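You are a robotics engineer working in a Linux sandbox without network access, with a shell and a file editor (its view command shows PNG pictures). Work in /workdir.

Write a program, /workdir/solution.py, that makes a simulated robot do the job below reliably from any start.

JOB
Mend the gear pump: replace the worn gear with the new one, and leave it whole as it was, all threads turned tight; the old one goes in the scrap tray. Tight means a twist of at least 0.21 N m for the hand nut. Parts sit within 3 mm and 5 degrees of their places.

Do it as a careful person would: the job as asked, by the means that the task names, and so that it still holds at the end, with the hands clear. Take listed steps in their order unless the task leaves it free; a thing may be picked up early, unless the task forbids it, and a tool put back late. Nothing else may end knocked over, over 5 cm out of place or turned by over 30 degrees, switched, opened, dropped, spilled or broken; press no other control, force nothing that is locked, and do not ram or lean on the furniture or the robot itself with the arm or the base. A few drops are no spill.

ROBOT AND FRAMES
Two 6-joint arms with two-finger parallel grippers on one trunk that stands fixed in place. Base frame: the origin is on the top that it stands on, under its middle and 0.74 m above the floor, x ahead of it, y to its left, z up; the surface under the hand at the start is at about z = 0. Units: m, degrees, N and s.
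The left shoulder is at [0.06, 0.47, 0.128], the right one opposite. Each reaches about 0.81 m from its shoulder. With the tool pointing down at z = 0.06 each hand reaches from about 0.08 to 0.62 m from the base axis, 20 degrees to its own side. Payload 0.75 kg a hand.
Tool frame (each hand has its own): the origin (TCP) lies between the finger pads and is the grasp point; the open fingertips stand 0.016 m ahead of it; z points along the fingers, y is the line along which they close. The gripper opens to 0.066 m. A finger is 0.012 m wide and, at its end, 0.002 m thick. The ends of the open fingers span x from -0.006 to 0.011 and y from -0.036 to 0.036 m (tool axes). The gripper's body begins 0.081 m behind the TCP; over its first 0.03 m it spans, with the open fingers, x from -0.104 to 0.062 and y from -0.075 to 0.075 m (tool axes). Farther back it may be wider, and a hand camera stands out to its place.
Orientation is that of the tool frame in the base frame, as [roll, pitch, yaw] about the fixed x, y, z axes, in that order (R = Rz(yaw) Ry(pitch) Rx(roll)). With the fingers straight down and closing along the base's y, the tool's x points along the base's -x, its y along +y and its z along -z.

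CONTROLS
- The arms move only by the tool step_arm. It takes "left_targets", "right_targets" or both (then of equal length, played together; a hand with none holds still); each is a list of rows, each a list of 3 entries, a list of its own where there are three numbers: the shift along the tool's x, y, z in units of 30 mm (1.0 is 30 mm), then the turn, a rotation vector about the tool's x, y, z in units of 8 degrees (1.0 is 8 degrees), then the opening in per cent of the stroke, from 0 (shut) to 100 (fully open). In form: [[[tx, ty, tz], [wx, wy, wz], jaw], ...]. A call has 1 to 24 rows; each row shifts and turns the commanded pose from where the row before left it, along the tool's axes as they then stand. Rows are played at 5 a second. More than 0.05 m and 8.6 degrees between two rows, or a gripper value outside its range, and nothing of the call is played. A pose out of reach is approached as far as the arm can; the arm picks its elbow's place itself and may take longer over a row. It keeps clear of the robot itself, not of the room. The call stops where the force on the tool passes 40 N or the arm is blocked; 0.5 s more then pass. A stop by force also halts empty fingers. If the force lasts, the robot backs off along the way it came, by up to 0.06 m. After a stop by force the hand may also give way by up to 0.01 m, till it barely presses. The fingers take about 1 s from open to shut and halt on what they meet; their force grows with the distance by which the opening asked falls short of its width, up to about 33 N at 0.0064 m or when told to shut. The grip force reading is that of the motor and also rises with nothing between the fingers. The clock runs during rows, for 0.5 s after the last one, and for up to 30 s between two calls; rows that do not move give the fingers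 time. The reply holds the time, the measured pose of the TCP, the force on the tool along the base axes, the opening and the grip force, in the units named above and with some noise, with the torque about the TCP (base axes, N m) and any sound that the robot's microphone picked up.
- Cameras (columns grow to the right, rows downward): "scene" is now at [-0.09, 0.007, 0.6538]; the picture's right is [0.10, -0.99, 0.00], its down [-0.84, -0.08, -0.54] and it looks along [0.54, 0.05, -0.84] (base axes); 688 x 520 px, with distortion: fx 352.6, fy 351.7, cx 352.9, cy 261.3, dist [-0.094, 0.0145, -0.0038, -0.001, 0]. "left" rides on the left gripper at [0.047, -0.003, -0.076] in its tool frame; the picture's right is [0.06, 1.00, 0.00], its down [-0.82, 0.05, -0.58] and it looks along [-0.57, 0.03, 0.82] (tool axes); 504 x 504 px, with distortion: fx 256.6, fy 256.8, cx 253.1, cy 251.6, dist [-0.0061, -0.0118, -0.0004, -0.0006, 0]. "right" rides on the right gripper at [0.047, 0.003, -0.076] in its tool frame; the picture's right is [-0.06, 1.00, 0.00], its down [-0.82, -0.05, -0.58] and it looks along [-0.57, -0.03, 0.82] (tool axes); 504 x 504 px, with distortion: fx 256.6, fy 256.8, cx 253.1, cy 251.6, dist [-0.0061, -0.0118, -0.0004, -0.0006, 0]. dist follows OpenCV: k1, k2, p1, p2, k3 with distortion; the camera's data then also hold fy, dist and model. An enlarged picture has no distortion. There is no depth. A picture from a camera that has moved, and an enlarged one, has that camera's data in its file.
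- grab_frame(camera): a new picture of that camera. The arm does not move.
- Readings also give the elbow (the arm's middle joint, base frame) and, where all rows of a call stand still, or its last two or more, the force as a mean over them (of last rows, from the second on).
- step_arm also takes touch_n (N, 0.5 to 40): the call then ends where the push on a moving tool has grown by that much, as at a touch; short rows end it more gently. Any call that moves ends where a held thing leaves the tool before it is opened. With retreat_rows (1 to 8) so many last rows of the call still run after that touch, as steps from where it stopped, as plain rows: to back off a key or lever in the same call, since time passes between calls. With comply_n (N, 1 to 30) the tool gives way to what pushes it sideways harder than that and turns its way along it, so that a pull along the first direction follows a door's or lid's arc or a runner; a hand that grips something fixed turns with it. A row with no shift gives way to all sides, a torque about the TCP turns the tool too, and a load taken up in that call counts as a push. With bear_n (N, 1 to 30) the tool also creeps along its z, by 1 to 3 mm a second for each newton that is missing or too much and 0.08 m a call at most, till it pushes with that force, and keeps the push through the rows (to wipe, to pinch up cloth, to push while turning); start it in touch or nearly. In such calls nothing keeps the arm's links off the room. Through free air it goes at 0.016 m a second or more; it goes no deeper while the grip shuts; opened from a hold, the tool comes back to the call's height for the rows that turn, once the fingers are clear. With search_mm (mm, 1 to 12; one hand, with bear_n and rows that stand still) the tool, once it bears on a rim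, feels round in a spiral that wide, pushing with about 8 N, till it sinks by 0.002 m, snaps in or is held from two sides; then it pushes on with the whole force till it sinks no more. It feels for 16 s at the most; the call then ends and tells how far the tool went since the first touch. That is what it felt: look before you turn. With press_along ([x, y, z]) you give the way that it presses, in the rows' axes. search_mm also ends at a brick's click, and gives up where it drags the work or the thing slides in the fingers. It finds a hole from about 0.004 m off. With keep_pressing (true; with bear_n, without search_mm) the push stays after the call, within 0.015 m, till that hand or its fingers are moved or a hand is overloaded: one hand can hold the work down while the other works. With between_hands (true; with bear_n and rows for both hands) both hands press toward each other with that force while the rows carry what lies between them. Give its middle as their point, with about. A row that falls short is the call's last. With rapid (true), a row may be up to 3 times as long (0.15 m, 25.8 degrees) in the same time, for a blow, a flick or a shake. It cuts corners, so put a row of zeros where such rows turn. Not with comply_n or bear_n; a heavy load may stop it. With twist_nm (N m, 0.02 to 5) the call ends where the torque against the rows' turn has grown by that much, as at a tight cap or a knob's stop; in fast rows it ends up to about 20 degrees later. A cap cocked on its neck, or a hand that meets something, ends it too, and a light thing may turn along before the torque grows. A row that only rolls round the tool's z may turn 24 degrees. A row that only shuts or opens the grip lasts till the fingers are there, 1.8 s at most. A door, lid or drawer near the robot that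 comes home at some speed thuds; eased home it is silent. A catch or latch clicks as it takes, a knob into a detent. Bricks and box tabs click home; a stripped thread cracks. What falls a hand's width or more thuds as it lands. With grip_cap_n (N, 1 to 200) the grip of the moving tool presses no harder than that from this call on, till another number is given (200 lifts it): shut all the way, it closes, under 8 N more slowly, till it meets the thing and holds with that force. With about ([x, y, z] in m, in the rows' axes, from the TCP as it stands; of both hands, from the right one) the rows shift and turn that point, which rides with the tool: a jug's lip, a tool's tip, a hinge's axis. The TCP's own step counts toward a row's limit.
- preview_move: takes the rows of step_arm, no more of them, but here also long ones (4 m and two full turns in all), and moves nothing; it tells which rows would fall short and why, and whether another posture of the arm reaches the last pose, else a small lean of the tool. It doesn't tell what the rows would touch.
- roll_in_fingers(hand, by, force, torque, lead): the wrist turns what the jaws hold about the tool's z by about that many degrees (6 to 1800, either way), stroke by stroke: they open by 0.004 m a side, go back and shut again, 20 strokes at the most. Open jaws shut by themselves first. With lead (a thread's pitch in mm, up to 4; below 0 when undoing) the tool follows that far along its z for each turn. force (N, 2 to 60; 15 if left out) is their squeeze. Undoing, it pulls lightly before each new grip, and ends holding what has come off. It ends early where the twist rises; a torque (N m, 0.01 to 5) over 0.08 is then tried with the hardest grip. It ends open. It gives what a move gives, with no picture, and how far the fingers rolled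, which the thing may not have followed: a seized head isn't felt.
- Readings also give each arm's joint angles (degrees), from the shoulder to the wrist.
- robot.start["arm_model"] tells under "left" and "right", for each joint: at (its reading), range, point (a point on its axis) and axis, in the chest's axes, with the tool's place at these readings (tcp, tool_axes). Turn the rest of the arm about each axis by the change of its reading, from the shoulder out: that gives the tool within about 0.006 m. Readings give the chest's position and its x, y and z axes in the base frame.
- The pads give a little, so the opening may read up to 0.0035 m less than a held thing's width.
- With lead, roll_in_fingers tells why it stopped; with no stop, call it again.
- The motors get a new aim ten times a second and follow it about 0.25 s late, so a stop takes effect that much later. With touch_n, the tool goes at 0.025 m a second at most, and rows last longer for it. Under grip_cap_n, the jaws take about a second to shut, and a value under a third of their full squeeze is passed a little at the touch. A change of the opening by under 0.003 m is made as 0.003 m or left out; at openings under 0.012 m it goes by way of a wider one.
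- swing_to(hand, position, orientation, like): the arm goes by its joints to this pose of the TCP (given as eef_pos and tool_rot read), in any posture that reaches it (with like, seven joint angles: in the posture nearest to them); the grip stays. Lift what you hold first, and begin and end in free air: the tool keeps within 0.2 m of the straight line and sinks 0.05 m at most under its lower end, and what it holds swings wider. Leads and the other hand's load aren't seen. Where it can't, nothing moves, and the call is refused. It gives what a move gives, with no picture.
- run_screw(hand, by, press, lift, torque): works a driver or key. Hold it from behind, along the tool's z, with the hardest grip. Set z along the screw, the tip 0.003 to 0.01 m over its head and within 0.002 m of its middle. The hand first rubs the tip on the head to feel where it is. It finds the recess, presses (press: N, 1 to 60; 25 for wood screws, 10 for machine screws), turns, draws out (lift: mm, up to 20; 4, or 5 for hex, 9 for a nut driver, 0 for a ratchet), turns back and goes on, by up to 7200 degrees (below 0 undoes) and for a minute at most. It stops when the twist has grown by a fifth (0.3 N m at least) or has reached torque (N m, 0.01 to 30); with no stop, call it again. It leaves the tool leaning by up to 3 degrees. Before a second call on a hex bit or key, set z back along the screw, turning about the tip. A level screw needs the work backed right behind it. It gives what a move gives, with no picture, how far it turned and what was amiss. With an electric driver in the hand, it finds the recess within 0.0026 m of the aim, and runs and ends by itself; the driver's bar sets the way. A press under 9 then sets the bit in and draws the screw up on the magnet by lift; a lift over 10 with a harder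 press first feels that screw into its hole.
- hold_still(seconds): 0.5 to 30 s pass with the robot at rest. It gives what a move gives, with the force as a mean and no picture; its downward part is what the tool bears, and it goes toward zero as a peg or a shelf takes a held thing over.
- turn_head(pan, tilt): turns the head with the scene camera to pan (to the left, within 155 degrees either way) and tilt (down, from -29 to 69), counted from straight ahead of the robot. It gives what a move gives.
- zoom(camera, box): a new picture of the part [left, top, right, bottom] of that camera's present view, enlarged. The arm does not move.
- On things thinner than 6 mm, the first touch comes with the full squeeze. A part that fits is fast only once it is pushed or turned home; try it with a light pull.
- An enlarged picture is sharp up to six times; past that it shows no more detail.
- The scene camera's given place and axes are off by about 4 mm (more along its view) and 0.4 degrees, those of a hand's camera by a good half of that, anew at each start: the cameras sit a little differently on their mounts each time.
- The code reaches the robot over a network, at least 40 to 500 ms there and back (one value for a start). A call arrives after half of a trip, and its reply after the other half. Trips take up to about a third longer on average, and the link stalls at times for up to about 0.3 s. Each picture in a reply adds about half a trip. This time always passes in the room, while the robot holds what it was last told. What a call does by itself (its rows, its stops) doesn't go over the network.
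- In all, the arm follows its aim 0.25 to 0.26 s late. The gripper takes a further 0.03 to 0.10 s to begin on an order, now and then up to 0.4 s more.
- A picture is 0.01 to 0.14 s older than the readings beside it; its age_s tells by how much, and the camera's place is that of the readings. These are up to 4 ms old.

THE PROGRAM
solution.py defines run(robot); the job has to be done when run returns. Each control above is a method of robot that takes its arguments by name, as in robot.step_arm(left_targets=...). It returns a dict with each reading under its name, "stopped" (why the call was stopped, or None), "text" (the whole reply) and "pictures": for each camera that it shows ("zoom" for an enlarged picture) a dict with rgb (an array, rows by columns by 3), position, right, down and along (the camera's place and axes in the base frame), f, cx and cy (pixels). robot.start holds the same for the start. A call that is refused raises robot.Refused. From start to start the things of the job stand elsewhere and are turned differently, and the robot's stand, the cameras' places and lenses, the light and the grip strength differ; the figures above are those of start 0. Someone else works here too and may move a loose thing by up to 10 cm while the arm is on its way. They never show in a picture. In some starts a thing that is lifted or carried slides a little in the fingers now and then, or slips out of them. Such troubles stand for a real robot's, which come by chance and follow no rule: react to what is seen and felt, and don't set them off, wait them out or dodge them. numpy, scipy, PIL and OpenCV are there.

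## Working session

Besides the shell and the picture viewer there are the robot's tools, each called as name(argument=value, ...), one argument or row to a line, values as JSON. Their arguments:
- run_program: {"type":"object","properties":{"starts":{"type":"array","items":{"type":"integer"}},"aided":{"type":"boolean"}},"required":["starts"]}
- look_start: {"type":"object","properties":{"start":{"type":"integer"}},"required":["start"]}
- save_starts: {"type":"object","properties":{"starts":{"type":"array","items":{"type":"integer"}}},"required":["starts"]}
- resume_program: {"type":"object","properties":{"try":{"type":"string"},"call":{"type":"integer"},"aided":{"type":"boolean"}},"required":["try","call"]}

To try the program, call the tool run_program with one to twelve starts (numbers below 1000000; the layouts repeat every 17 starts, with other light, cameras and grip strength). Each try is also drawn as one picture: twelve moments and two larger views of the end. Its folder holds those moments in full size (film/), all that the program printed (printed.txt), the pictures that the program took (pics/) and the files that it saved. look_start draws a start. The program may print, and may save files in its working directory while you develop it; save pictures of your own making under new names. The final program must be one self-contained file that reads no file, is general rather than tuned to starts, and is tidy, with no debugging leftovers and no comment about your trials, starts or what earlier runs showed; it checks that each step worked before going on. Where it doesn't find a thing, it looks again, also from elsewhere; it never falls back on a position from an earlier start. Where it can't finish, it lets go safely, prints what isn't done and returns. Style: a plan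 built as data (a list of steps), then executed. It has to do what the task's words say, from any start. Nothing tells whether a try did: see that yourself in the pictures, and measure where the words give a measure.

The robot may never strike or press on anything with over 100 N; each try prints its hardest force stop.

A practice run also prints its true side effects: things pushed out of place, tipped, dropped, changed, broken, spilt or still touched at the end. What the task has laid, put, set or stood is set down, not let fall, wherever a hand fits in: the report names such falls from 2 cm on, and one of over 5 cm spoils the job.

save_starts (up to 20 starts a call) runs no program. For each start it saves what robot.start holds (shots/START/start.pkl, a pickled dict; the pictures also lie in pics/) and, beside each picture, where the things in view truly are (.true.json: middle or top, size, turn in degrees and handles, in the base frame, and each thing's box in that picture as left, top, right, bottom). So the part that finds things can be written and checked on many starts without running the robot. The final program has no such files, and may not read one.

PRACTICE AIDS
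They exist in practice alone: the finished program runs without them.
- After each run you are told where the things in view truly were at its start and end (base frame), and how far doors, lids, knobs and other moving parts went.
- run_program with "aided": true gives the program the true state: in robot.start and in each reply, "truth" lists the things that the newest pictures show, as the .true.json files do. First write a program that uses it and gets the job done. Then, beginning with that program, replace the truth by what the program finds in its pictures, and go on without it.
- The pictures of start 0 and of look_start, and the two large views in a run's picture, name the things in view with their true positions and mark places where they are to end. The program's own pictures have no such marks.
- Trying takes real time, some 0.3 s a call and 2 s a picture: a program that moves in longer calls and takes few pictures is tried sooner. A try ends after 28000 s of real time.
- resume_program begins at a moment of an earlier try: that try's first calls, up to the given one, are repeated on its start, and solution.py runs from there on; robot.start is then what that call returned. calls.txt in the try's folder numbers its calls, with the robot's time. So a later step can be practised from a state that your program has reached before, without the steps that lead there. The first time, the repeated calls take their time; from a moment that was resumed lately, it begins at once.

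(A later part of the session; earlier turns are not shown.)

```bash
cd /workdir && cat src/50_eye.py src/55_things.py src/60_bench.py
```

```text
# ----------------------------------------------------------------------------
# The hand's camera
# ----------------------------------------------------------------------------

def adjoint(pose):
    """Carries twists from a frame with this pose into the frame that the pose is given in."""
    axes = pose[:3, :3]
    return np.block([[axes, np.cross(pose[:3, 3], axes.T).T], [np.zeros((3, 3)), axes]])


def box_around(view, points, margin, least):
    """A box with the picture's proportions that holds these points of the base frame."""
    pixels = np.clip(view.pixels_of(points), 0, view.size)
    low, high = pixels.min(0) - margin, pixels.max(0) + margin
    size = view.size * np.clip(((high - low) / view.size).max(), least, 0.98)
    corner = np.clip((low + high - size) / 2, 0, view.size - size)
    return [int(value) for value in np.r_[corner, corner + size]]


class HandCamera:
    DESIGN_PLACE = np.array([47.0, -2.9, -75.8]) * MM

    def __init__(self, robot, arm):
        self.robot, self.arm = robot, arm
        self.lens = View(robot.start['pictures']['left'])
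        self.mount = make_pose(self.DESIGN_PLACE, (inv(arm.reading) @ self.lens.pose)[:3, :3])
        self.stated_mount = self.mount
        self.mat = np.zeros(3)
        self.stated_error = (self.lens.pose - arm.reading @ self.mount)[:3, 3]

    def look(self, at=None):
        """A picture, enlarged on these points of the base frame if any are given."""
        if at is None:
            view = View(self.robot.grab_frame(camera='left')['pictures']['left'], self.mat)
        else:
            self.lens.pose = self.arm.pose @ self.mount
            box = box_around(self.lens, at, 14, 0.25)
            view = View(self.robot.zoom(camera='left', box=box)['pictures']['zoom'], self.mat)
        self.arm.reading = shift(*-self.stated_error) @ view.pose @ inv(self.stated_mount)
        view.pose = self.arm.pose @ self.mount
        fingers = Fingers(self.arm.opening)
        for side in (1, -1):
            outline = resample(fingers.place(fingers.SHADOW, side), MM)[0]
            cv2.fillPoly(view.blocked, [np.rint(view.project(apply(inv(self.mount), outline))).astype(np.int32)], 1)
        view.blocked = cv2.dilate(view.blocked, np.ones((9, 9)))
        return view

    def calibrate(self):
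        """Finds the camera's true place on the hand from the outline of the open fingers."""
        fingers = [Fingers(self.arm.opening)]
        ends = np.vstack([points for points, _ in fingers[0].edges(None)])
        view = self.look(apply(self.arm.pose, np.vstack([ends * 1.2, ends + [0.01, 0, 0]])))
        view.blocked[:] = 0
        guess = inv(self.stated_mount)
        start = best_alignment(view, fingers, [shift(z=z * MM) @ guess for z in range(-10, 11, 2)], 45)[1]
        fit = fit_edges(view, fingers, guess, spread(3, 3, 0.15, 0.15), reaches=(5, 3, 2, 1.5, 1), start=start)
        if fit.support > 0.85:
            self.mount = inv(fit.pose)
        return fit.support > 0.85

    def doubt(self, pose):
        """The covariance of where a thing that truly has this pose will appear."""
        into_thing = adjoint(inv(pose) @ self.arm.pose)
        doubt = 4 * self.arm.error_at(self.arm.angles)[1] + spread(0.5, 0.5, 0.15, 0.15)
        return into_thing @ doubt @ into_thing.T

    def adopt(self, view, pump_pose, fit):
        """Corrects the arm's readings by where the pump appears in this picture."""
        view.pose = pump_pose @ inv(fit.pose)
        tool = view.pose @ inv(self.mount)
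        into_pump = adjoint(inv(pump_pose) @ tool)
        self.arm.learn(self.arm.reading, tool, into_pump.T @ fit.information @ into_pump / 4)


# ----------------------------------------------------------------------------
# The loose things
# ----------------------------------------------------------------------------

PITCH = 1.25 * MM
THREAD = 8 * MM  # how far a nut rises until it is off its thread
TRAY_FLOOR = 4 * MM


@dataclass(eq=False)
class Thing:
    shape: list
    colour: Colour
    size: float                # of its patch of colour
    period: float              # the turn after which it looks the same; 0 if it is round
    hold: tuple                # how far behind its middle the TCP goes, and how high the fingertips
    width: float = 0.0         # between the fingers
    weight: float = 0.0
    entry: float = 0.0         # how far over its home it first meets the pump
    home: np.ndarray = None    # in the pump's frame
    pose: np.ndarray = None    # as last known, in the base frame

    @property
    def height(self):
        return max(solid.top for solid in self.shape)

    @property
    def is_plate(self):
        return self.period == np.pi and self.home is not None

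    @property
    def jaw(self):
        """The opening with which to reach round it."""
        return STROKE if self.is_plate else self.width + (14 if self.period else 7) * MM

    def facing(self, pose, yaw):
        """Of the poses that look just like this one, that which is turned nearest to yaw."""
        off = wrap(yaw - yaw_of(pose))
        return pose @ turn(z=np.round(off / self.period) * self.period if self.period else off)

    def grasp(self, pose, yaw):
        """The tool's pose on this thing as it stands so, with the camera's side toward about yaw."""
        if self.is_plate:
            yaw = yaw_of(self.facing(pose, yaw))
        return downward(apply(pose, [0, 0, self.hold[1]]), yaw) @ shift(x=-self.hold[0], z=-TIP)

    def footprint(self):
        """Points under it and under the open fingers round it, in its own frame."""
        rim = lifted(self.shape[0].rim[0][::4], 0)
        fingers = [(x, side * (self.jaw / 2 + 7 * MM), 0) for x in (-8 * MM, 8 * MM) for side in (1, -1)]
        return np.vstack([rim, rim * [1, 0, 1], fingers])

    def turned(self, pose):
        """This pose at all turns that look different."""
        return [pose @ turn(z=yaw - self.period / 2) for yaw in np.arange(0, self.period or DEG, 4.5 * DEG)]


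def loose_things():
    def nut(x):
        return Thing(NUT, BLACK, 0.029, 0, (0, 9 * MM), 28.4 * MM, 0.4, STUD_TOP - 0.075, shift(x * MM, 0, 0.075))

    def plate(shape, colour, width, weight, z):
        return Thing(shape, colour, 0.06, np.pi, (3.5 * MM, 2 * MM), width * MM, weight, STUD_TOP - z, shift(z=z))

    def gear(colour):
        return Thing(GEAR, colour, 0.036, 36 * DEG, (3.5 * MM, 35.5 * MM), 12 * MM, 1.2, 25 * MM)

    return {'left nut': nut(STUDS[0]), 'right nut': nut(STUDS[1]),
            'cover': plate(COVER, STEEL, 53.8, 4.3, 0.066),
            'bearing plate': plate(BEARING_PLATE, BRONZE, 50.8, 4.5, 0.056),
            'wear plate': plate(WEAR_PLATE, WHITE, 47.9, 0.6, 0.048),
            'drive gear': gear(STEEL), 'worn gear': gear(BROWN), 'new gear': gear(BRASS),
            'tray': Thing(TRAY, RED, 0.11, np.pi, (0, 40 * MM), 12 * MM)}


# ----------------------------------------------------------------------------
# The bench: what is known of the things, and the ways to look for them
# ----------------------------------------------------------------------------

EASY_YAW = 75 * DEG  # here the gripper's long back points away from the leaflet
LEAFLET_LEAN = 0.3


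class Bench:
    def __init__(self, robot, arm):
        self.robot, self.arm = robot, arm
        self.eye = HandCamera(robot, arm)
        self.scene = View(robot.start['pictures']['scene'])
        self.things = loose_things()
        self.pump = None
        self.leaflet_gap = None  # over the area: how far it is to the foot of the leaflet
        self.held = None
        self.grip = None  # the held thing's pose in the tool's frame

    def solids(self, but=None):
        """The shape and pose of all that is known."""
        if self.held:
            self.held.pose = self.arm.pose @ self.grip
        return [(thing.shape, thing.pose) for thing in self.things.values()
                if thing is not but and thing.pose is not None] + [(PUMP, self.pump)] * (but is not PUMP)

    def hiding(self, view, but):
        return [(shape, inv(view.pose) @ pose) for shape, pose in self.solids(but)]

    def room_for(self, tool, jaw, but):
        """How far the hand stays from all that is known."""
        robot = [(ROBOT_POST, np.eye(4)), (ARM_FOOT, shift(*self.arm.pivots[0, :2]))]
        hand = apply(tool, hand_points(jaw))
        leaflet = value_at(self.leaflet_gap, hand) + LEAFLET_LEAN * hand[:, 2] - 10 * MM
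        return min(clearance(hand, self.solids(but) + robot), leaflet.min())

    def in_pump(self, thing):
        """Whether the thing is on its studs or in its pocket, or right over them."""
        return (thing.home is not None and thing.pose is not None
                and norm((self.pump @ thing.home - thing.pose)[:2, 3]) < 6 * MM)

    def raised(self, thing):
        return (thing.pose - self.pump @ thing.home)[2, 3]

    def is_seated(self, thing):
        """Whether the thing rests in its place; a nut, on its thread."""
        return (self.in_pump(thing) and tilt_of(thing.pose) < 3 * DEG
                and self.raised(thing) < 1.5 * MM + THREAD * (thing.shape is NUT))

    def is_aside(self, thing):
        under = corners_of(thing.shape, thing.pose) * [1, 1, 0]
        return clearance(under, [(PUMP[:1], self.pump)]) > 0

    def is_in_tray(self, thing):
        tray = self.things['tray']
        return tray.pose is not None and (np.abs((inv(tray.pose) @ thing.pose)[:2, 3]) < tray.shape[0].core).all()

    def travel(self, tool):
        """Takes the tool there, high enough for what it holds to pass over the pump."""
        lowest = apply(self.arm.pose, [0, 0, TIP])[2]
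        if self.held:
            lowest = min(lowest, corners_of(self.held.shape, self.arm.pose @ self.grip)[:, 2].min())
        near = norm((tool - self.arm.pose)[:2, 3]) < 12 * MM and abs(self.arm.aim(tool)[2]) < 20 * DEG
        self.arm.travel(tool, 0 if near else STUD_TOP + 18 * MM + self.arm.pose[2, 3] - lowest)

    def best_grasp(self, thing, pose):
        """The tool's pose on a thing that lies so, by room for the hand and ease for the wrist."""
        def cost(tool):
            room = min(self.room_for(tool, thing.jaw, thing), 6 * MM) / MM
            return (wrap(yaw_of(tool) - EASY_YAW) / (60 * DEG)) ** 2 - room

        for tool in sorted((thing.grasp(pose, yaw) for yaw in np.arange(0, 360, 15) * DEG), key=cost):
            if self.arm.reaches(tool):
                return tool
        raise Trouble('a thing is out of reach')

    # Pictures of the whole area

    def face_the_work(self):
        way = np.r_[AREA.mean((0, 1)), 0] - self.scene.pose[:3, 3]
        self.robot.turn_head(pan=np.arctan2(way[1], way[0]) / DEG, tilt=np.arctan2(-way[2], norm(way[:2])) / DEG)
        self.scene = View(self.robot.grab_frame(camera='scene')['pictures']['scene'])
        self.scene.mat = mat_tint(self.scene)
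        paper = ndimage.binary_closing(PAPER.likeness(tints_over(self.scene, 0)) > 0.4, iterations=2)
        labels = ndimage.label(paper)[0]
        sheet = labels == np.bincount(labels[paper], minlength=2)[1:].argmax() + 1
        sheet = covered(AREA[sheet]) if sheet.sum() > 1200 else AREA[..., 0] > AREA[..., 0].max() - CELL
        self.leaflet_gap = (ndimage.distance_transform_edt(~sheet) - ndimage.distance_transform_edt(sheet)) * CELL

    def overview(self):
        box = box_around(self.scene, lifted(AREA[15:-45:20, 30:-20:20].reshape(-1, 2), 0), 0, 0.2)
        return View(self.robot.zoom(camera='scene', box=box)['pictures']['zoom'], self.scene.mat)

    def lookouts(self, near):
        """Pictures of the area from one place after another."""
        yield self.overview()
        for aside in [(0, 0), (0.07, 0.1), (0.07, -0.1), (-0.1, -0.1), (0, 0.18)]:
            tool = downward((*near + aside, 0.22), np.pi / 2)
            if self.arm.reaches(tool) and value_at(self.leaflet_gap, tool[None, :3, 3])[0] > 0.06:
                self.travel(tool)
                view = self.eye.look()
                view.mat = mat_tint(view)
                yield view
                yield self.overview()

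    def spot_on(self, bare, thing):
        """The bare place nearest to the pump, on its near side, that has room for a thing and the fingers."""
        room = ndimage.distance_transform_edt(np.pad(bare, 1))[1:-1, 1:-1] * CELL
        places = AREA[::2, ::2].reshape(-1, 2)
        places = places[(places[:, 0] < self.pump[0, 3] + 0.03) & (norm(places - self.arm.pivots[0, :2]) > 0.2)]
        options = []
        for yaw in np.array([90, 60, 120, 30, 150] if thing.is_plate else [90]) * DEG:
            least = value_at(room, places[:, None] + apply(turn(z=yaw), thing.footprint())[:, :2]).min(1)
            cost = norm(places - self.pump[:2, 3]) - 8 * np.minimum(least, 20 * MM) + 0.02 * abs(yaw - np.pi / 2)
            options += [(cost[n], *places[n], yaw) for n in np.flatnonzero(least > 5 * MM)]
        for _, x, y, yaw in sorted(options):
            tool = thing.grasp(level((x, y, 0), yaw), yaw)
            if self.room_for(tool, thing.jaw, thing) > 10 * MM and self.arm.reaches(tool):
                return level((x, y, 0), yaw)

    def free_spot(self, thing):
        """A pose on the bare mat for a thing, which leaves room for the plates that are still to come off."""
        bare = ndimage.median_filter(MAT.likeness(tints_over(self.overview(), 0)), 3) > 0.25
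        for shape, pose in self.solids(thing):
            bare &= ~covered(corners_of(shape, pose))
        plates = [other for other in self.things.values() if other.is_plate and self.in_pump(other)]
        for plate in [] if thing.is_plate else plates:
            spot = self.spot_on(bare, plate)
            if spot is not None:
                bare &= ~covered(apply(spot, plate.footprint()))
        spot = self.spot_on(bare, thing)
        if spot is None:
            raise Trouble('there is no free place on the mat')
        return spot

    # The pump

    def whole_pump(self):
        stack = [Prism(113.5, 53.5, 10, (66, 75)), Prism(113.5, 48, 10, (48, 66), shows=''),
                 Prism(42, 22, 3, (75, 87), shows='')]
        return PUMP + stack + [cylinder(28.6, (75, 92.3), (x, 0)) for x in STUDS]

    def pump_in(self, view):
        """The closed pump's pose, going by its two nuts; None if this picture does not show it."""
        shape, fits = self.whole_pump(), []
        nuts = [place for place, _ in patches(view, BLACK, 0.029, 0.087)[:20]]
        for one, other in combinations(nuts, 2):
            way = (one - other) * np.sign(one[1] - other[1] or 1)
            if abs(norm(way) - (STUDS[0] - STUDS[1]) * MM) < 9 * MM:
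                guess = level((*(one + other) / 2, 0), np.arctan2(way[1], way[0]))
                fits.append(find_shape(view, shape, [guess @ turn(z=k * DEG) for k in (0, -3, 3)], 8 * MM,
                                       spread(8, 0.1, 0.3, 4), reaches=(3, 2, 1.5, 1.5)))
        best = max(fits, key=lambda fit: fit.support * (fit.count > 100), default=None)
        if best and best.support > 0.7 and best.count > 100:
            pose = view.pose @ best.pose
            return level((*pose[:2, 3], 0), yaw_of(pose))

    def first_bearings(self):
        """Looks at the closed pump from above. Tells whether it was there."""
        view = self.eye.look()
        self.eye.mat = mat_tint(view)
        guesses = [self.pump @ turn(z=k * DEG) for k in range(-9, 10, 3)]
        fit = find_shape(view, self.whole_pump(), guesses, 0.04, spread(20, 20, 5, 5),
                         reaches=(8, 8, 5, 5, 3, 2, 1.5))
        if fit.support > 0.8:
            self.eye.adopt(view, self.pump, fit)
        return fit.support > 0.8

    def take_bearings(self):
        """Corrects the arm's readings by a picture of the pump, if enough of it shows."""
        view = self.eye.look(corners_of(PUMP, self.pump))
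        fit = fit_edges(view, PUMP, inv(view.pose) @ self.pump, self.eye.doubt(self.pump), self.hiding(view, PUMP))
        if fit.support > 0.7 and fit.count > 12:
            self.eye.adopt(view, self.pump, fit)

    # Single things, through the hand's camera

    def shows_colour(self, view, thing, pose):
        face = thing.shape[0]
        tints = view.tints_at(apply(pose, lifted(face.rim[0] * 0.62, face.top))[None])[0]
        tints = tints[np.isfinite(tints[:, 0])]
        return len(tints) > 5 and np.percentile(thing.colour.likeness(tints), 70) > 0.3

    def recognise(self, thing, guesses, slack, doubt):
        """Looks for the thing within slack of these poses, and notes its pose if it is there."""
        around = np.vstack([corners_of(thing.shape, guess)[::4] for guess in guesses])
        view = self.eye.look(np.vstack([around + [x, y, 0] for x in (slack, -slack) for y in (slack, -slack)]))
        fit = find_shape(view, thing.shape, guesses, slack, doubt, self.hiding(view, thing), glare=0.7)
        found = fit.support > 0.72 and fit.count > 25 and self.shows_colour(view, thing, view.pose @ fit.pose)
        if found:
            thing.pose = view.pose @ fit.pose
        return found

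    def seen_in_pump(self, thing):
        """Measures how far a thing stands over its home; the hand is above it."""
        self.take_bearings()
        home = self.pump @ thing.home
        for heights in ([max(self.raised(thing), 0)], np.arange(0, thing.entry + 3 * MM, 3 * MM)):
            guesses = [shift(z=z) @ home for z in heights]
            if thing.shape is GEAR:
                guesses = [pose for guess in guesses for pose in thing.turned(guess)]
            if self.recognise(thing, guesses, 2 * MM, spread(0.5, 3, 1.5, 3)):
                return True
        return False

    def seen_near(self, thing, guesses, slack):
        doubt = spread(slack / MM, 4, 1.5, 5)
        return self.recognise(thing, guesses, slack, doubt)

    def seen_again(self, thing):
        return self.seen_in_pump(thing) if self.in_pump(thing) else self.seen_near(thing, [thing.pose], 5 * MM)

    def hover_over(self, thing, pose):
        """Takes the hand to where its camera has a good view of a thing that stands so."""
        if not self.held:
            self.arm.jaw = thing.jaw
        tool = shift(z=thing.height - thing.hold[1] + (0.11 if self.held else 0.04)) @ self.best_grasp(thing, pose)
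        for _ in range(10):
            if self.room_for(tool, STROKE, self.held) > 10 * MM:
                return self.travel(tool)
            tool = shift(z=10 * MM) @ tool
        raise Trouble('there is no room for the hand')

    def inspect(self, thing, place, yaw):
        """Looks for a thing that rests on the mat at about this place."""
        pose = level((*place, 0), yaw)
        self.hover_over(thing, pose)
        return self.seen_near(thing, thing.turned(pose), 16 * MM)

    def unexplained(self, view, thing, near):
        """The places of patches in this picture that may be the thing, the likeliest first."""
        height = thing.shape[0].top * 0.8
        found = patches(view, thing.colour, thing.size, height)
        found.sort(key=lambda patch: -patch[1] / (1 + (norm(patch[0] - near) / 0.2) ** 2))
        places = np.array([place for place, _ in found]).reshape(-1, 2)
        taken = value_at(self.leaflet_gap, places) < 10 * MM
        for shape, pose in self.solids(thing):
            for solid in shape:
                taken |= solid.hides(apply(inv(pose), lifted(places, height)), (inv(pose) @ view.pose)[:3, 3], 0)
        return [place for place in places[~taken] if norm(place - near) < 0.32
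                and self.arm.reaches(downward((*place, 0.06), EASY_YAW))]

    def locate(self, thing):
        """Ends with the hand over the thing and its pose freshly measured."""
        near, yaw = self.pump[:2, 3], yaw_of(self.pump)
        if self.in_pump(thing):
            self.hover_over(thing, self.pump @ thing.home @ shift(z=min(self.raised(thing), thing.entry)))
            if self.seen_in_pump(thing):
                return
        elif thing.pose is not None:
            near, yaw = thing.pose[:2, 3], yaw_of(thing.pose)
            if self.inspect(thing, near, yaw):
                return
        thing.pose, tried = None, []
        for view in self.lookouts(near):
            for place in self.unexplained(view, thing, near)[:2]:
                if all(norm(place - earlier) > 10 * MM for earlier in tried):
                    tried.append(place)
                    if self.inspect(thing, place, yaw):
                        return
        raise Trouble('a part is nowhere to be seen')

    def check_grip(self):
        """Measures how the held thing sits in the fingers."""
        thing = self.held
        if abs(self.arm.opening - thing.width) > 4 * MM:
            raise Trouble('the fingers hold nothing')
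        tool, pivot = self.arm.pose, shift(z=TIP - 4 * MM)
        slides = [tool @ pivot @ turn(y=pitch * DEG) @ shift(z=z * MM) @ inv(pivot) @ self.grip
                  for pitch in range(-28, 29, 7) for z in (-3, 0, 3, 6)]
        if not (self.recognise(thing, [tool @ self.grip], 3 * MM, spread(1.5, 1, 2 if thing.period else 0.2, 3))
                or self.recognise(thing, slides, 10 * MM, spread(6, 2, 4, 3))):
            raise Trouble('the held part is not where it should be')
        self.grip = inv(self.arm.pose) @ thing.pose
```

```bash
cd /workdir && cat src/70_fitter.py src/90_plan.py; echo ------; cat work/dev.py work/j2.py work/log.sh work/fits.py mk
```

```text
# ----------------------------------------------------------------------------
# The work. Each step goes on from whatever state it finds, so it can be tried again.
# ----------------------------------------------------------------------------

TIGHT = 0.35  # N m


class Fitter:
    def __init__(self, robot):
        self.arm = Arm(robot)
        self.bench = Bench(robot, self.arm)

    # Taking hold and letting go

    def reach_round(self, thing):
        """Brings the open fingers round a thing that has just been located."""
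        arm, bench = self.arm, self.bench
        tool = bench.best_grasp(thing, thing.pose)
        above = shift(z=thing.shape[0].top + 8 * MM - thing.hold[1] if thing.is_plate else 20 * MM)
        arm.jaw = thing.jaw
        if abs(arm.aim(tool)[2]) > 30 * DEG:
            bench.travel(shift(z=30 * MM) @ above @ tool)
        arm.move(above @ tool)
        if not bench.seen_again(thing):
            raise Trouble('a part is no longer where it was')
        tool = thing.grasp(thing.pose, yaw_of(tool))
        arm.settle(above @ tool, (1.5, 9, 2, 3), tries=2)
        arm.move(tool, 8 * MM)
        arm.settle(tool, (0.8, 1.1, 0.8, 1.5), tries=2)

    def close_on(self, thing):
        arm = self.arm
        grip = inv(arm.pose) @ thing.facing(thing.pose, yaw_of(arm.pose))
        arm.queue_rest()
        arm.queue_jaw(0)
        arm.play()
        if abs(arm.opening - thing.width) > 3 * MM:
            raise Trouble('the fingers did not close on the part')
        self.bench.held, self.bench.grip = thing, grip

    def let_go(self, jaw):
        arm, bench = self.arm, self.bench
        bench.solids()
        bench.held, arm.load = None, 0.0
        arm.queue_rest()
        arm.queue_jaw(jaw)
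        arm.play()

    def take(self, thing, unless):
        """Lifts the thing clear, unless it already lies as it should. Tells whether it is held."""
        arm, bench = self.arm, self.bench
        if bench.held is not thing:
            bench.locate(thing)
            if unless(thing):
                return False
            self.reach_round(thing)
            self.close_on(thing)
        arm.load = thing.weight
        bench.solids()
        if bench.in_pump(thing):
            rise = thing.entry + 12 * MM - bench.raised(thing)
            axis = (bench.pump @ thing.home - thing.pose)[:2, 3].clip(-MM, MM) / 2
            arm.push(shift(*axis, max(rise, 0)) @ arm.pose, 5 * MM)
        else:
            arm.push(shift(z=20 * MM) @ arm.pose, 7 * MM)
        bench.check_grip()
        return True

    def lay_down(self, pose):
        """Sets the held thing down in this pose and rises over it."""
        arm, bench, thing = self.arm, self.bench, self.bench.held
        bench.travel(shift(z=25 * MM) @ pose @ inv(bench.grip))
        bench.check_grip()
        tool = pose @ inv(bench.grip)
        arm.move(shift(z=12 * MM) @ tool, 7 * MM)
        arm.push(shift(z=-12 * MM) @ tool, 2.5 * MM, touch_n=8)
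        self.let_go(min(thing.jaw + 8 * MM, STROKE))
        arm.move(shift(z=thing.height - thing.hold[1] + 30 * MM) @ arm.pose, 15 * MM)
        if not bench.seen_near(thing, [thing.pose], 8 * MM):
            raise Trouble('a part did not stay where it was set down')

    def recover(self):
        """After a trouble: keeps a part that is still held, else opens the fingers and rises."""
        arm, bench, thing = self.arm, self.bench, self.bench.held
        arm.rows = []
        if thing and abs(arm.opening - thing.width) < 4 * MM:
            return
        self.let_go(thing.jaw if thing else max(arm.opening + 6 * MM, arm.jaw))
        arm.push(shift(z=max(0.13 - arm.pose[2, 3], 0)) @ arm.pose, 15 * MM)

    # Nuts

    def stroke(self, nut, way, torque=None, pace=None):
        """Turns a nut by the wrist's whole range, clockwise if way is 1. Tells whether it met the torque."""
        arm, bench = self.arm, self.bench
        arm.queue_rest()
        arm.queue_jaw(nut.jaw)
        arm.queue_roll(arm.angles[5] - way * WRIST_END)
        arm.play()
        home = bench.pump @ nut.home
        tool = downward((*home[:2, 3], nut.pose[2, 3] + nut.hold[1] + TIP), yaw_of(arm.pose))
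        arm.settle(tool, (1.2, 1.5, 1, 8), tries=2)
        before = arm.angles[5]
        angle = before + way * WRIST_END
        arm.queue_rest()
        arm.queue_jaw(0)
        if way > 0:
            arm.queue(shift(z=-2 * MM) @ arm.command)
        arm.queue_roll(angle, pace)
        played = arm.play(**({'twist_nm': torque} if torque else {}))
        if abs(arm.opening - nut.width) > 3 * MM:
            raise Trouble('the fingers did not close on the nut')
        height = bench.raised(nut) + (arm.angles[5] - before) / (2 * np.pi) * PITCH
        nut.pose = home @ shift(z=np.clip(height, 0, THREAD))
        return not played

    def unscrew(self, nut):
        arm, bench = self.arm, self.bench
        if bench.held is nut:
            return
        bench.locate(nut)
        if not bench.in_pump(nut):
            return
        self.reach_round(nut)
        needed = (THREAD - bench.raised(nut)) / PITCH * np.pi / WRIST_END
        for done in range(1, 12):
            self.stroke(nut, -1)
            if done > needed - 0.5:
                tool = arm.pose
                arm.push(shift(z=4.5 * MM) @ tool, 2 * MM)
                if (arm.pose - tool)[2, 3] > 2.2 * MM:
                    bench.held, bench.grip = nut, inv(tool) @ nut.facing(nut.pose, yaw_of(tool))
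                    return
        raise Trouble('the nut does not come off')

    def tighten(self, nut):
        arm, bench = self.arm, self.bench
        bench.locate(nut)
        if not bench.in_pump(nut):
            self.put_in(nut)
        self.reach_round(nut)
        for _ in range(10):
            slow = bench.raised(nut) < 2 * PITCH
            if self.stroke(nut, 1, TIGHT, 10 * DEG if slow else None):
                break
        else:
            raise Trouble('the nut does not get tight')
        self.let_go(nut.jaw)
        arm.move(shift(z=40 * MM) @ arm.pose, 15 * MM)
        if not bench.seen_in_pump(nut) or bench.raised(nut) > 1.5 * MM:
            raise Trouble('the nut is not down on the cover')

    # The other steps

    def find_pump(self, _):
        arm, bench = self.arm, self.bench
        bench.face_the_work()
        for view in bench.lookouts(AREA.mean((0, 1))):
            bench.pump = bench.pump_in(view)
            if bench.pump is not None:
                arm.jaw = STROKE
                arm.travel(bench.pump @ downward((0, 0, 0.16), np.pi / 2), 0.2)
                if bench.eye.calibrate() and bench.first_bearings():
                    for thing in bench.things.values():
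                        thing.pose = None if thing.home is None else bench.pump @ thing.home
                    return
        raise Trouble('the pump is nowhere to be seen')

    def set_aside(self, thing):
        if self.take(thing, unless=self.bench.is_aside):
            self.lay_down(self.bench.free_spot(thing))

    def tell_gears(self, worn):
        """Finds out in which pocket the worn gear is."""
        bench = self.bench
        drive, new = bench.things['drive gear'], bench.things['new gear']
        for yaw in (0, np.pi / 2):
            bench.travel(bench.pump @ downward((0, 0, 0.125), yaw))
            for pockets in (POCKETS, POCKETS[::-1]):
                for gear, x in zip((drive, worn, new), pockets + pockets[1:]):
                    gear.home = shift(x * MM, 0, 15.3 * MM)
                drive.pose, worn.pose = bench.pump @ drive.home, bench.pump @ worn.home
                if bench.seen_in_pump(worn) and bench.seen_in_pump(drive):
                    return
        raise Trouble('the gears cannot be told apart')

    def scrap(self, gear):
        bench, tray = self.bench, self.bench.things['tray']
        if self.take(gear, unless=bench.is_in_tray):
            bench.locate(tray)
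            self.lay_down(level((*tray.pose[:2, 3], TRAY_FLOOR), yaw_of(self.arm.pose)))

    def seat_for(self, thing):
        """The pose in the pump that suits the way the thing is held; a gear's meshes with the drive gear."""
        bench = self.bench
        seat, facing = bench.pump @ thing.home, yaw_of(bench.pump)
        if thing.shape is GEAR:
            drive = bench.things['drive gear']
            seat = seat @ turn(z=thing.period / 2 - yaw_of(inv(bench.pump) @ drive.pose))
            facing += np.pi * (thing.home[0, 3] > 0)
        if thing.shape is NUT:
            seat = seat @ shift(z=THREAD)
        return thing.facing(seat, facing)

    def lower_to(self, pose):
        """Lowers the held thing to this pose. Tells whether it got there."""
        arm, bench, thing = self.arm, self.bench, self.bench.held
        arm.push(shift(z=-2 * MM) @ pose @ inv(bench.grip), 4 * MM, touch_n=22)
        bench.check_grip()
        return (thing.pose - pose)[2, 3] < 2 * MM and tilt_of(thing.pose) < 4 * DEG

    def put_in(self, thing):
        arm, bench = self.arm, self.bench
        if not self.take(thing, unless=bench.is_seated):
            return
        home = bench.pump @ thing.home
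        bench.travel(shift(z=STUD_TOP + 12 * MM - home[2, 3] - THREAD * (thing.shape is NUT))
                     @ self.seat_for(thing) @ inv(bench.grip))
        bench.check_grip()
        if thing.shape is not GEAR:
            bench.take_bearings()
        elif not bench.seen_in_pump(bench.things['drive gear']):
            raise Trouble('the drive gear is not to be seen')
        seat = self.seat_for(thing)
        mouth = shift(z=home[2, 3] + thing.entry - seat[2, 3]) @ seat
        arm.move(shift(z=7 * MM) @ mouth @ inv(bench.grip), 12 * MM)
        for aside in np.array([(0, 0), (0, 0), (0.8, 0), (-0.8, 0), (0, 0.8), (0, -0.8)]) * MM:
            arm.move(shift(*aside, 3 * MM) @ mouth @ inv(bench.grip), 4 * MM)
            bench.take_bearings()
            bench.check_grip()
            arm.settle(shift(*aside, 2.5 * MM) @ mouth @ inv(bench.grip), (0.45, 1.3, 0.6, 0.35),
                       ahead=TIP + thing.hold[1])
            if self.lower_to(shift(*aside, -5 * MM) @ mouth) and self.lower_to(seat):
                break
            arm.push(shift(z=7 * MM) @ mouth @ inv(bench.grip), 5 * MM)
        else:
            raise Trouble('a part does not go in')
        self.let_go(thing.jaw)
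        arm.move(shift(z=thing.height - thing.hold[1] + 25 * MM) @ arm.pose, 15 * MM)
        if not (bench.seen_in_pump(thing) and bench.is_seated(thing)):
            raise Trouble('a part is not down in its place')

    def withdraw(self, _):
        self.arm.jaw = STROKE
        self.bench.travel(self.bench.pump @ downward((0, 0, 0.25)))


# ----------------------------------------------------------------------------
# The plan
# ----------------------------------------------------------------------------

PLAN = [
    ('find the pump', Fitter.find_pump, None),
    ('unscrew the left nut', Fitter.unscrew, 'left nut'),
    ('set the left nut aside', Fitter.set_aside, 'left nut'),
    ('unscrew the right nut', Fitter.unscrew, 'right nut'),
    ('set the right nut aside', Fitter.set_aside, 'right nut'),
    ('lift off the cover', Fitter.set_aside, 'cover'),
    ('lift off the bearing plate', Fitter.set_aside, 'bearing plate'),
    ('lift off the wear plate', Fitter.set_aside, 'wear plate'),
    ('find the worn gear', Fitter.tell_gears, 'worn gear'),
    ('put the worn gear in the scrap tray', Fitter.scrap, 'worn gear'),
    ('put in the new gear', Fitter.put_in, 'new gear'),
    ('put back the wear plate', Fitter.put_in, 'wear plate'),
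    ('put back the bearing plate', Fitter.put_in, 'bearing plate'),
    ('put back the cover', Fitter.put_in, 'cover'),
    ('put the left nut on its stud', Fitter.put_in, 'left nut'),
    ('tighten the left nut', Fitter.tighten, 'left nut'),
    ('put the right nut on its stud', Fitter.put_in, 'right nut'),
    ('tighten the right nut', Fitter.tighten, 'right nut'),
    ('go over the left nut again', Fitter.tighten, 'left nut'),
    ('go over the right nut again', Fitter.tighten, 'right nut'),
    ('take the hand away', Fitter.withdraw, None),
]
ATTEMPTS = 5


def carry_out(fitter, step, refusal):
    """Tries a step until it has worked. Tells whether it has."""
    words, action, name = step
    for attempt in range(ATTEMPTS):
        try:
            if attempt:
                fitter.recover()
            action(fitter, fitter.bench.things.get(name))
            return True
        except (Trouble, refusal) as trouble:
            print(f'{words}: {trouble}')
    return False


def run(robot):
    fitter = Fitter(robot)
    for number, step in enumerate(PLAN):
        if not carry_out(fitter, step, robot.Refused):
            print('Not done:', '; '.join(words for words, _, _ in PLAN[number:]))
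            return
    print('The pump is mended.')
------


# ============================ development wrapper ============================
import pickle, os, time, glob, json, traceback
np.set_printoptions(precision=2, suppress=True, linewidth=170)
def tw(T):
    t=to_twist(T); return np.r_[t[:3]/MM,t[3:]/DEG]
class G: fitter=None; robot=None; f=None; nfit=0; true0=None; t0=time.time(); tag=''; truth=[]
def log(*a):
    G.f.write(' '.join(str(x) for x in a)+'\n'); G.f.flush()
def PP():
    p=G.fitter and G.fitter.bench.pump
    return np.eye(4) if p is None or p is False else p
def show_pose(T):
    T=inv(PP())@T; return '%s yaw %.1f tilt %s'%(T[:3,3]/MM,yaw_of(T)/DEG,T[:2,2]/DEG)
def true_lines(*names):
    for t in G.truth:
        if any(n in t['name'] for n in names) and G.true0 is not None:
            c=np.array(t.get('centre',t.get('top')))-[*G.true0,0]
            if norm(c)<.45: log('        TRUE',t['name'],np.array([c[1],-c[0],c[2]])/MM,'yaw',t['yaw']-90,'tilt',t.get('tilt'),t.get('foot_top_z'))
class Proxy:
    def __init__(s,robot): s.r=robot; s.start=robot.start; s.Refused=robot.Refused; s.n=0; s.last=robot.start; s.t=robot.start.get('t')
    def __getattr__(s,name):
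        fn=getattr(s.r,name)
        def call(**k):
            r=fn(**k); s.n+=1; s.last=r; s.t=r.get('t',s.t)
            if r.get('truth'): G.truth=r['truth']
            o={a:b for a,b in k.items() if 'targets' not in a}
            line='%d %s %s'%(s.n,name,o or '')
            if 'left_targets' in k:
                rows=k['left_targets']; line+=' rows %d d %s w %s jaw %.1f'%(len(rows),np.sum([x[0] for x in rows],0)*30,np.sum([x[1] for x in rows],0)*8,rows[-1][2]*.66)
            if 'left_eef_pos' in r:
                line+='\n      t %.1f (%.0f) F %s M %s open %.1f grip %.1f q5 %.1f'%(r['t'],time.time()-G.t0,np.array(r['left_contact_force']),np.array(r['left_moment']),r['left_opening']*1e3,r['left_grasp_force'],r['left_joint angles'][6])
                if G.fitter:
                    arm=G.fitter.arm; old=dict(arm.__dict__); arm.note(r); line+=' tip '+show_pose(arm.pose@shift(z=TIP)); arm.__dict__.update(old)
                if r.get('stopped'): line+='\n      STOP '+r['stopped']
                if r.get('sound'): line+='\n      SOUND '+str(r['sound'])
            log(line)
            return r
        return call
_fit_edges=fit_edges
def fit_edges(view,shape,guess,doubt,others=(),**o):
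    fit=_fit_edges(view,shape,guess,doubt,others,**o); G.nfit+=1
    name=next((k for k,v in globals().items() if v is shape and k.isupper()),'other')
    log('    fit %d %s sup %.2f n %d %s  off %s'%(G.nfit,name,fit.support,fit.count,show_pose(view.pose@fit.pose),tw(inv(guess)@fit.pose)))
    im=((view.rgb/255)**.8*255).astype(np.uint8)
    for pose,col in ((guess,(255,0,255)),(fit.pose,(0,255,0))):
        p=visible_edges(shape,pose,others)[0]; px=view.project(apply(pose,p))
        for u in px[view.shows(px)][::1 if col[1] else 3]: cv2.circle(im,tuple(int(x) for x in np.rint(u*16)),12,col,-1,cv2.LINE_AA,4)
    cv2.putText(im,'%d %s %.2f c%d'%(G.nfit,name,fit.support,G.robot.n),(4,18),0,.6,(255,255,0),2)
    cv2.imwrite('fit_%04d.jpg'%G.nfit,im[...,::-1],[1,88])
    d={k:v for k,v in view.__dict__.items() if k not in('rgb','blocked')}
    G.fits.append(dict(n=G.nfit,call=G.robot.n,name=name,view=d,blocked=cv2.imencode('.png',view.blocked)[1],guess=guess,doubt=doubt,options=o,pose=fit.pose,pump=PP(),truth=G.truth,
        others=[(next((k for k,v in globals().items() if v is s and k.isupper()),None),p) for s,p in others]))
    return fit
G.fits=[]
_recognise=Bench.recognise
def recognise(self,thing,*a):
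    found=_recognise(self,thing,*a); name=next(k for k,v in self.things.items() if v is thing)
    log('    recognise',name,found); true_lines(name.split()[-1] if 'nut' in name else name); return found
Bench.recognise=recognise
def traced(cls,*names):
    for name in names:
        def make(fn,name):
            def call(self,*a,**k):
                log('  >',name); return fn(self,*a,**k)
            return call
        setattr(cls,name,make(getattr(cls,name),name))
traced(Fitter,*[n for n in Fitter.__dict__ if n[0]!='_' and not any(s[1] is getattr(Fitter,n) for s in PLAN)]); traced(Bench,'locate','inspect','check_grip','free_spot','travel')
def print(*a):
    import builtins; builtins.print(*a); log('PRINT',*a)
def save_state(fitter,number):
    b=fitter.bench; cut=lambda o,*k:{a:v for a,v in o.__dict__.items() if a not in k}
    state=dict(number=number,t=G.robot.t,call=G.robot.n,start=G.start,true0=G.true0,arm=cut(fitter.arm,'robot','reply'),eye=cut(b.eye,'robot','arm','lens'),lens=b.eye.lens.__dict__,
        bench=cut(b,'robot','arm','eye','things','held','scene'),scene=b.scene.__dict__,held=next((k for k,v in b.things.items() if v is b.held),None),things={k:(v.home,v.pose) for k,v in b.things.items()})
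    for k in('lens','scene'): state[k]=dict(state[k],rgb=state[k]['rgb'].astype(np.uint8)[:1,:1],blocked=state[k]['blocked'].shape)
    pickle.dump(state,open('ckpt_%02d.pkl'%number,'wb'))
def load_state(robot):
    states=[pickle.load(open(f,'rb')) for f in sorted(glob.glob('/workdir/runs/*_start%d*/ckpt_*.pkl'%G.start))]
    s=min(states[::-1],key=lambda s:abs(s['t']-robot.start['t'])+50*norm(s['arm']['reading'][:3,3]-robot.start['left_eef_pos']))
    print('resuming at step',s['number'],'t',s['t'],robot.start['t'])
    def new(cls,d): o=cls.__new__(cls); o.__dict__.update(d); return o
    view=lambda d:new(View,dict(d,blocked=np.zeros(d['blocked'],np.uint8)))
    arm=new(Arm,dict(s['arm'],robot=robot)); arm.note(robot.start)
    b=new(Bench,dict(s['bench'],robot=robot,arm=arm,things=loose_things(),scene=view(s['scene']),eye=new(HandCamera,dict(s['eye'],robot=robot,arm=arm,lens=view(s['lens'])))))
    for k,(home,pose) in s['things'].items(): b.things[k].home,b.things[k].pose=home,pose
    b.held=b.things.get(s['held']); G.true0=s['true0']; robot.n=s['call']
    return new(Fitter,dict(arm=arm,bench=b)),s['number']
def steps(fitter,first,last):
    for number in range(first,min(last,len(PLAN))):
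        log('=====',number,PLAN[number][0]); ok=carry_out(fitter,PLAN[number],G.robot.Refused)
        print('step',number,PLAN[number][0],'ok' if ok else 'FAILED','call',G.robot.n,'t',G.robot.t,'real %.0f'%(time.time()-G.t0))
        if not ok: return False
        if 'left_eef_pos' not in G.robot.last: G.robot.hold_still(seconds=.5)
        save_state(fitter,number+1); print('   checkpoint',number+1,'at call',G.robot.n)
        pickle.dump(G.fits,open('fits.pkl','wb'))
    return True
def run(robot):
    G.f=open('calls.log','a'); G.start=int(os.getcwd().split('_start')[-1].split('_')[0]); G.robot=robot=Proxy(robot); G.t0=time.time()
    for t in robot.start.get('truth',[]):
        if t['name']=='pump cover': G.true0=t['centre'][:2]
    try:
        fitter,first=load_state(robot) if robot.start['t']>1 else (Fitter(robot),0)
        G.fitter=fitter; job(fitter,first)
    except Exception: print(traceback.format_exc())
    finally: pickle.dump(G.fits,open('fits.pkl','wb'))
ATTEMPTS=2
def job(fitter,first): steps(fitter,first,99)
#!/bin/bash
# log.sh RUN_START from to : compact log between steps
d=$(ls -d /workdir/runs/${1/_/_start}* | head -1)
awk -v a=$2 -v b=${3:-99} '/^===== /{on=($2>=a&&$2<=b)} on' $d/calls.log | grep -v "zoom {" | sed 's/step_arm //; s/  */ /g; s/\[ /[/g; s/ \]/]/g' | awk '/^ t /{printf "%s",$0; next} {printf "\n%s",$0}' | sed 's/stopped in row/row/; s/; the commanded.*//' | cut -c1-260; echo
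# fits.py run cols size n n n ...   (run may be given anew as an argument containing '_')
import sys,cv2,glob,numpy as np
sys.path.insert(0,'/workdir/work')
a=sys.argv[1:]; cols=int(a[0]); size=int(a[1]); ims=[]
for x in a[2:]:
    if '_' in x: run=glob.glob('/workdir/runs/'+x.replace('_','_start'))[0]; continue
    lo,_,hi=x.partition('-')
    for n in range(int(lo),int(hi or lo)+1):
        im=cv2.imread(f'{run}/fit_{n:04d}.jpg')
        if im is not None: ims.append(cv2.resize(im,(size,size),interpolation=cv2.INTER_AREA))
while len(ims)%cols: ims.append(np.zeros_like(ims[0]))
cv2.imwrite('/workdir/work/a.png',np.vstack([np.hstack(ims[i:i+cols]) for i in range(0,len(ims),cols)]))
#!/bin/bash
# mk [job] : build solution.py (with a job: wrapped for development)
cd /workdir
if [ -z "$1" ]; then cat src/*.py > solution.py; else cat src/*.py work/dev.py work/$1.py > solution.py; fi
python3 -m py_compile solution.py && wc -l solution.py
```

```bash
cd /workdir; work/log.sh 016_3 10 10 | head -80
```

```text
===== 10 put in the new gear
 > take
 > locate
 > inspect
 > travel
183 rows 12 d [219.77 -62.3 8.45] w [-0.7 0.77 1.9] jaw 26.0 t 309.6 (859) F [5.1 -4.7 4.6] M [0.26 0.24 0.] open 25.7 grip 0.0 q5 -75.6 tip [35.51 -93.24 102.36] yaw -15.5 tilt [-0.6 -0.4]
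 fit 56 GEAR sup 1.00 n 207 [47.24 -95.99 0.25] yaw -0.8 tilt [0.2 0.01] off [5.26 -2.78 0.25 -0.01 0.2 -0.78]
 recognise new gear True
 TRUE new gear [45. -95. 25.] yaw -1.0 tilt 0 [0.0, 0.05]
 > reach_round
185 rows 3 d [8.82 -2.9 41.2] w [1.14 0.58 0.46] jaw 26.0 t 311.5 (864) F [1.4 -2.4 6.5] M [0.06 0.3 0.1] open 25.7 grip 0.1 q5 -77.4 tip [43.28 -95.35 61.63] yaw -15.9 tilt [-0.29 0.13]
 fit 57 GEAR sup 0.99 n 191 [47.69 -95.93 -0.11] yaw -0.7 tilt [0.16 0.05] off [0.45 0.07 -0.35 -0.04 -0.04 0.06]
 recognise new gear True
 TRUE new gear [45. -95. 25.] yaw -1.0 tilt 0 [0.0, 0.05]
187 rows 5 d [-1.81 -2.41 20.98] w [0.11 0.05 -0.28] jaw 26.0 t 313.7 (869) F [2.9 -1.5 5.9] M [0.11 0.34 0.06] open 25.7 grip 0.1 q5 -77.3 tip [43.26 -94.51 39.42] yaw -15.9 tilt [-0.25 0.12]
188 rows 1 d [1.26 -0.3 1.19] w [0.1 0.11 -0.19] jaw 26.0 t 314.6 (871) F [1.4 -2.3 5.8] M [0.12 0.31 0.] open 25.7 grip 0.1 q5 -77.2 tip [43.79 -94.58 38.23] yaw -15.7 tilt [-0.13 0.18]
189 rows 1 d [-0.01 -0.55 1.09] w [0.08 0.09 -0.] jaw 26.0 t 315.5 (873) F [2.2 -1.1 5.3] M [0.13 0.35 -0.01] open 25.7 grip 0.1 q5 -77.0 tip [43.97 -94.38 37.11] yaw -15.5 tilt [-0.21 0.21]
 > close_on
190 rows 3 d [-2.45 3.49 -10.36] w [-1.14 -0.89 0.29] jaw 0.0 t 317.1 (877) F [3.7 -2.9 0.6] M [-0.11 -0.34 -0.03] open 10.6 grip 33.8 q5 -77.1 tip [43.22 -94.07 37.42] yaw -15.5 tilt [-0.32 0.23]
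191 rows 4 d [-1.53 6.23 -30.29] w [-1.59 -0.4 -0.2] jaw 0.0 t 318.6 (881) F [-0.4 -0.6 -9.8] M [-0.12 -0.36 0.] open 10.6 grip 33.0 q5 -77.1 tip [42.12 -95.04 64.] yaw -15.5 tilt [-0.84 -0.45]
 > check_grip
 fit 58 GEAR sup 1.00 n 124 [46.18 -97.51 26.72] yaw -0.4 tilt [0.68 1.34] off [0.75 -0.49 -0.04 -0.64 -0.11 0.28]
 recognise new gear True
 TRUE new gear [43. -96. 52.] yaw -1.0 tilt 1 [0.026, 0.077]
 > seat_for
 > travel
193 rows 11 d [-76.49 -79.46 -78.54] w [2.03 -0.87 -18.63] jaw 0.0 t 322.0 (891) F [10. -8.9 0.5] M [-0.22 -0.31 -0.05] open 10.6 grip 33.1 q5 -40.0 tip [-21.23 -3.24 146.9] yaw 2.5 tilt [-0.75 0.44]
 > check_grip
 fit 59 GEAR sup 0.98 n 122 [-16.52 -3.36 109.03] yaw 17.7 tilt [0.4 0.37] off [-0.2 0.16 -0.49 0.05 0.12 0.03]
 recognise new gear True
 TRUE new gear [-17. -3. 133.] yaw 18.0 tilt 0 [0.108, 0.159]
 fit 60 PUMP sup 0.97 n 245 [0.07 0. 0.04] yaw -0.1 tilt [0.05 0.05] off [0.07 0. 0.04 -0.05 0.05 -0.06]
 fit 61 GEAR sup 0.93 n 196 [15.34 0.41 15.12] yaw -0.0 tilt [0.06 0.05] off [-0.06 0.41 -0.43 -0.05 0.06 -0.]
 recognise drive gear True
 TRUE drive gear [15. -0. 40.] yaw -180.0 tilt 0 [0.015, 0.065]
 > seat_for
197 rows 7 d [1.4 -7.39 67.28] w [0.9 1.71 37.35] jaw 0.0 t 325.3 (903) F [0.8 -1. 6.6] M [0.26 0.2 0.05] open 10.6 grip 32.9 q5 -74.8 tip [-19.28 1.94 87.84] yaw -33.6 tilt [0.54 0.35]
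198 rows 3 d [-0.51 -0.79 5.01] w [0.36 -0.94 -1.] jaw 0.0 t 326.6 (906) F [-0.8 0.3 4.5] M [0.12 0.12 -0.03] open 10.6 grip 33.1 q5 -75.6 tip [-19.99 4.1 82.94] yaw -33.4 tilt [-0.25 1.21]
 fit 62 PUMP sup 0.95 n 240 [-0.29 0.07 -0.17] yaw 0.0 tilt [0.12 -0.01] off [-0.29 0.07 -0.17 0.01 0.12 0.04]
 > check_grip
 fit 63 GEAR sup 0.98 n 121 [-16.06 1.57 44.77] yaw -18.2 tilt [0.25 -0.29] off [-0.05 0.02 -0.37 -0.01 -0.09 0.07]
 recognise new gear True
 TRUE new gear [-16. 2. 69.] yaw -18.0 tilt 1 [0.044, 0.095]
201 rows 1 d [1.64 0.9 0.54] w [-0.25 0.71 -0.36] jaw 0.0 t 328.2 (912) F [-1.7 2. 3.] M [0.13 0.17 -0.01] open 10.6 grip 32.5 q5 -74.9 tip [-18.08 3.22 81.33] yaw -33.1 tilt [0.38 1.09]
202 rows 1 d [-3.15 0.92 -4.54] w [-0.67 -0.97 0.63] jaw 0.0 t 329.1 (915) F [3.4 -4.2 0.3] M [0.21 0.07 -0.03] open 10.6 grip 33.0 q5 -75.5 tip [-20.13 4.15 81.23] yaw -33.5 tilt [-0.02 1.23]
203 rows 1 d [3.35 0.59 -1.1] w [-0.38 0.66 -0.71] jaw 0.0 t 329.9 (917) F [8.1 -8.7 -0.2] M [0.25 0.34 0.] open 10.6 grip 33.0 q5 -75.1 tip [-18.46 2.11 81.17] yaw -33.3 tilt [0.3 0.78]
204 rows 1 d [-3.01 -0.38 0.32] w [0.23 -0.63 0.19] jaw 0.0 t 330.8 (919) F [5.4 -6.9 0.8] M [0.31 0.13 -0.02] open 10.6 grip 32.8 q5 -75.4 tip [-19.82 3.51 80.99] yaw -33.2 tilt [-0.07 1.14]
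205 rows 1 d [1.71 0.85 -0.96] w [-0.16 0.53 -0.14] jaw 0.0 t 331.7 (922) F [0.3 0. -5.5] M [-0.34 -0.2 0.01] open 10.6 grip 33.1 q5 -75.0 tip [-18.96 3.2 81.11] yaw -33.0 tilt [0.1 1.03]
 > lower_to
206 {'touch_n': 22} rows 4 d [0.04 -4.19 16.71] w [1.35 0.14 0.79] jaw 0.0 t 333.3 (926) F [2.7 -2.9 6.9] M [0.22 0.23 0.05] open 10.6 grip 32.6 q5 -75.4 tip [-18.2 3.16 71.67] yaw -33.4 tilt [0.3 1.14]
 > check_grip
 fit 64 GEAR sup 1.00 n 125 [-14.65 0.25 33.64] yaw -18.3 tilt [-0.16 -0.17] off [-0.54 -0.31 -0.22 -0.02 0.05 -0.07]
 recognise new gear True
 TRUE new gear [-15. -0. 59.] yaw -18.0 tilt 0 [0.033, 0.084]
 > lower_to
208 {'touch_n': 22} rows 6 d [-0.41 -1.28 19.48] w [-0.03 -0.08 -0.71] jaw 0.0 t 335.7 (935) F [4. -2.1 11.1] M [0.17 0.2 0.06] open 10.6 grip 33.0 q5 -74.8 tip [-18.72 2.96 52.9] yaw -32.8 tilt [0.21 0.93]
 > check_grip
 fit 65 GEAR sup 1.00 n 15 [-14.59 0.05 15.12] yaw -17.7 tilt [-0.48 -0.11] off [-0.02 -0.08 -0.02 0.16 -0.28 -0.]
 recognise new gear False
 TRUE new gear [-15. -0. 40.] yaw -18.0 tilt 0 [0.015, 0.065]
 fit 66 GEAR sup 0.45 n 54 [-13.11 -0.04 16.77] yaw -18.8 tilt [-1.57 -0.54] off [-3.34 1.57 1.17 2.68 5.6 -1.1]
 recognise new gear False
 TRUE new gear [-15. -0. 40.] yaw -18.0 tilt 0 [0.015, 0.065]
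PRINT put in the new gear: the held part is not where it should be
 > recover
 > take
211 rows 9 d [-1.27 10.32 -58.12] w [-3.07 -0.65 -0.37] jaw 0.0 t 339.3 (950) F [0. 0.7 -9.8] M [-0.23 -0.28 0.] open 10.6 grip 33.0 q5 -74.8 tip [-19.73 2.86 97.51] yaw -33.1 tilt [-0.54 0.25]
 > check_grip
 fit 67 GEAR sup 0.98 n 123 [-16.2 -0.57 59.82] yaw -18.0 tilt [0.6 0.58] off [-0.09 -0.16 0.09 0.06 0.03 -0.04]
 recognise new gear True
 TRUE new gear [-16. -0. 84.] yaw -18.0 tilt 1 [0.059, 0.109]
 > seat_for
 > travel
213 rows 6 d [0.72 0.25 -43.57] w [1.45 0.5 0.21] jaw 0.0 t 341.5 (957) F [-0.9 -0.5 -9.4] M [-0.22 -0.29 -0.03] open 10.6 grip 32.5 q5 -74.9 tip [-18.51 4.08 142.58] yaw -33.3 tilt [0.4 1.17]
 > check_grip
 fit 68 GEAR sup 0.97 n 121 [-14.64 1.3 104.93] yaw -18.2 tilt [-0.13 -0.39] off [-0.4 -0.23 0.04 -0.01 0.24 0.07]
 recognise new gear True
 TRUE new gear [-14. 1. 129.] yaw -18.0 tilt 1 [0.104, 0.154]
 fit 69 PUMP sup 0.98 n 324 [-0.53 -0.11 0.05] yaw -0.0 tilt [0.08 0.02] off [-0.53 -0.11 0.05 -0.02 0.08 -0.02]
```

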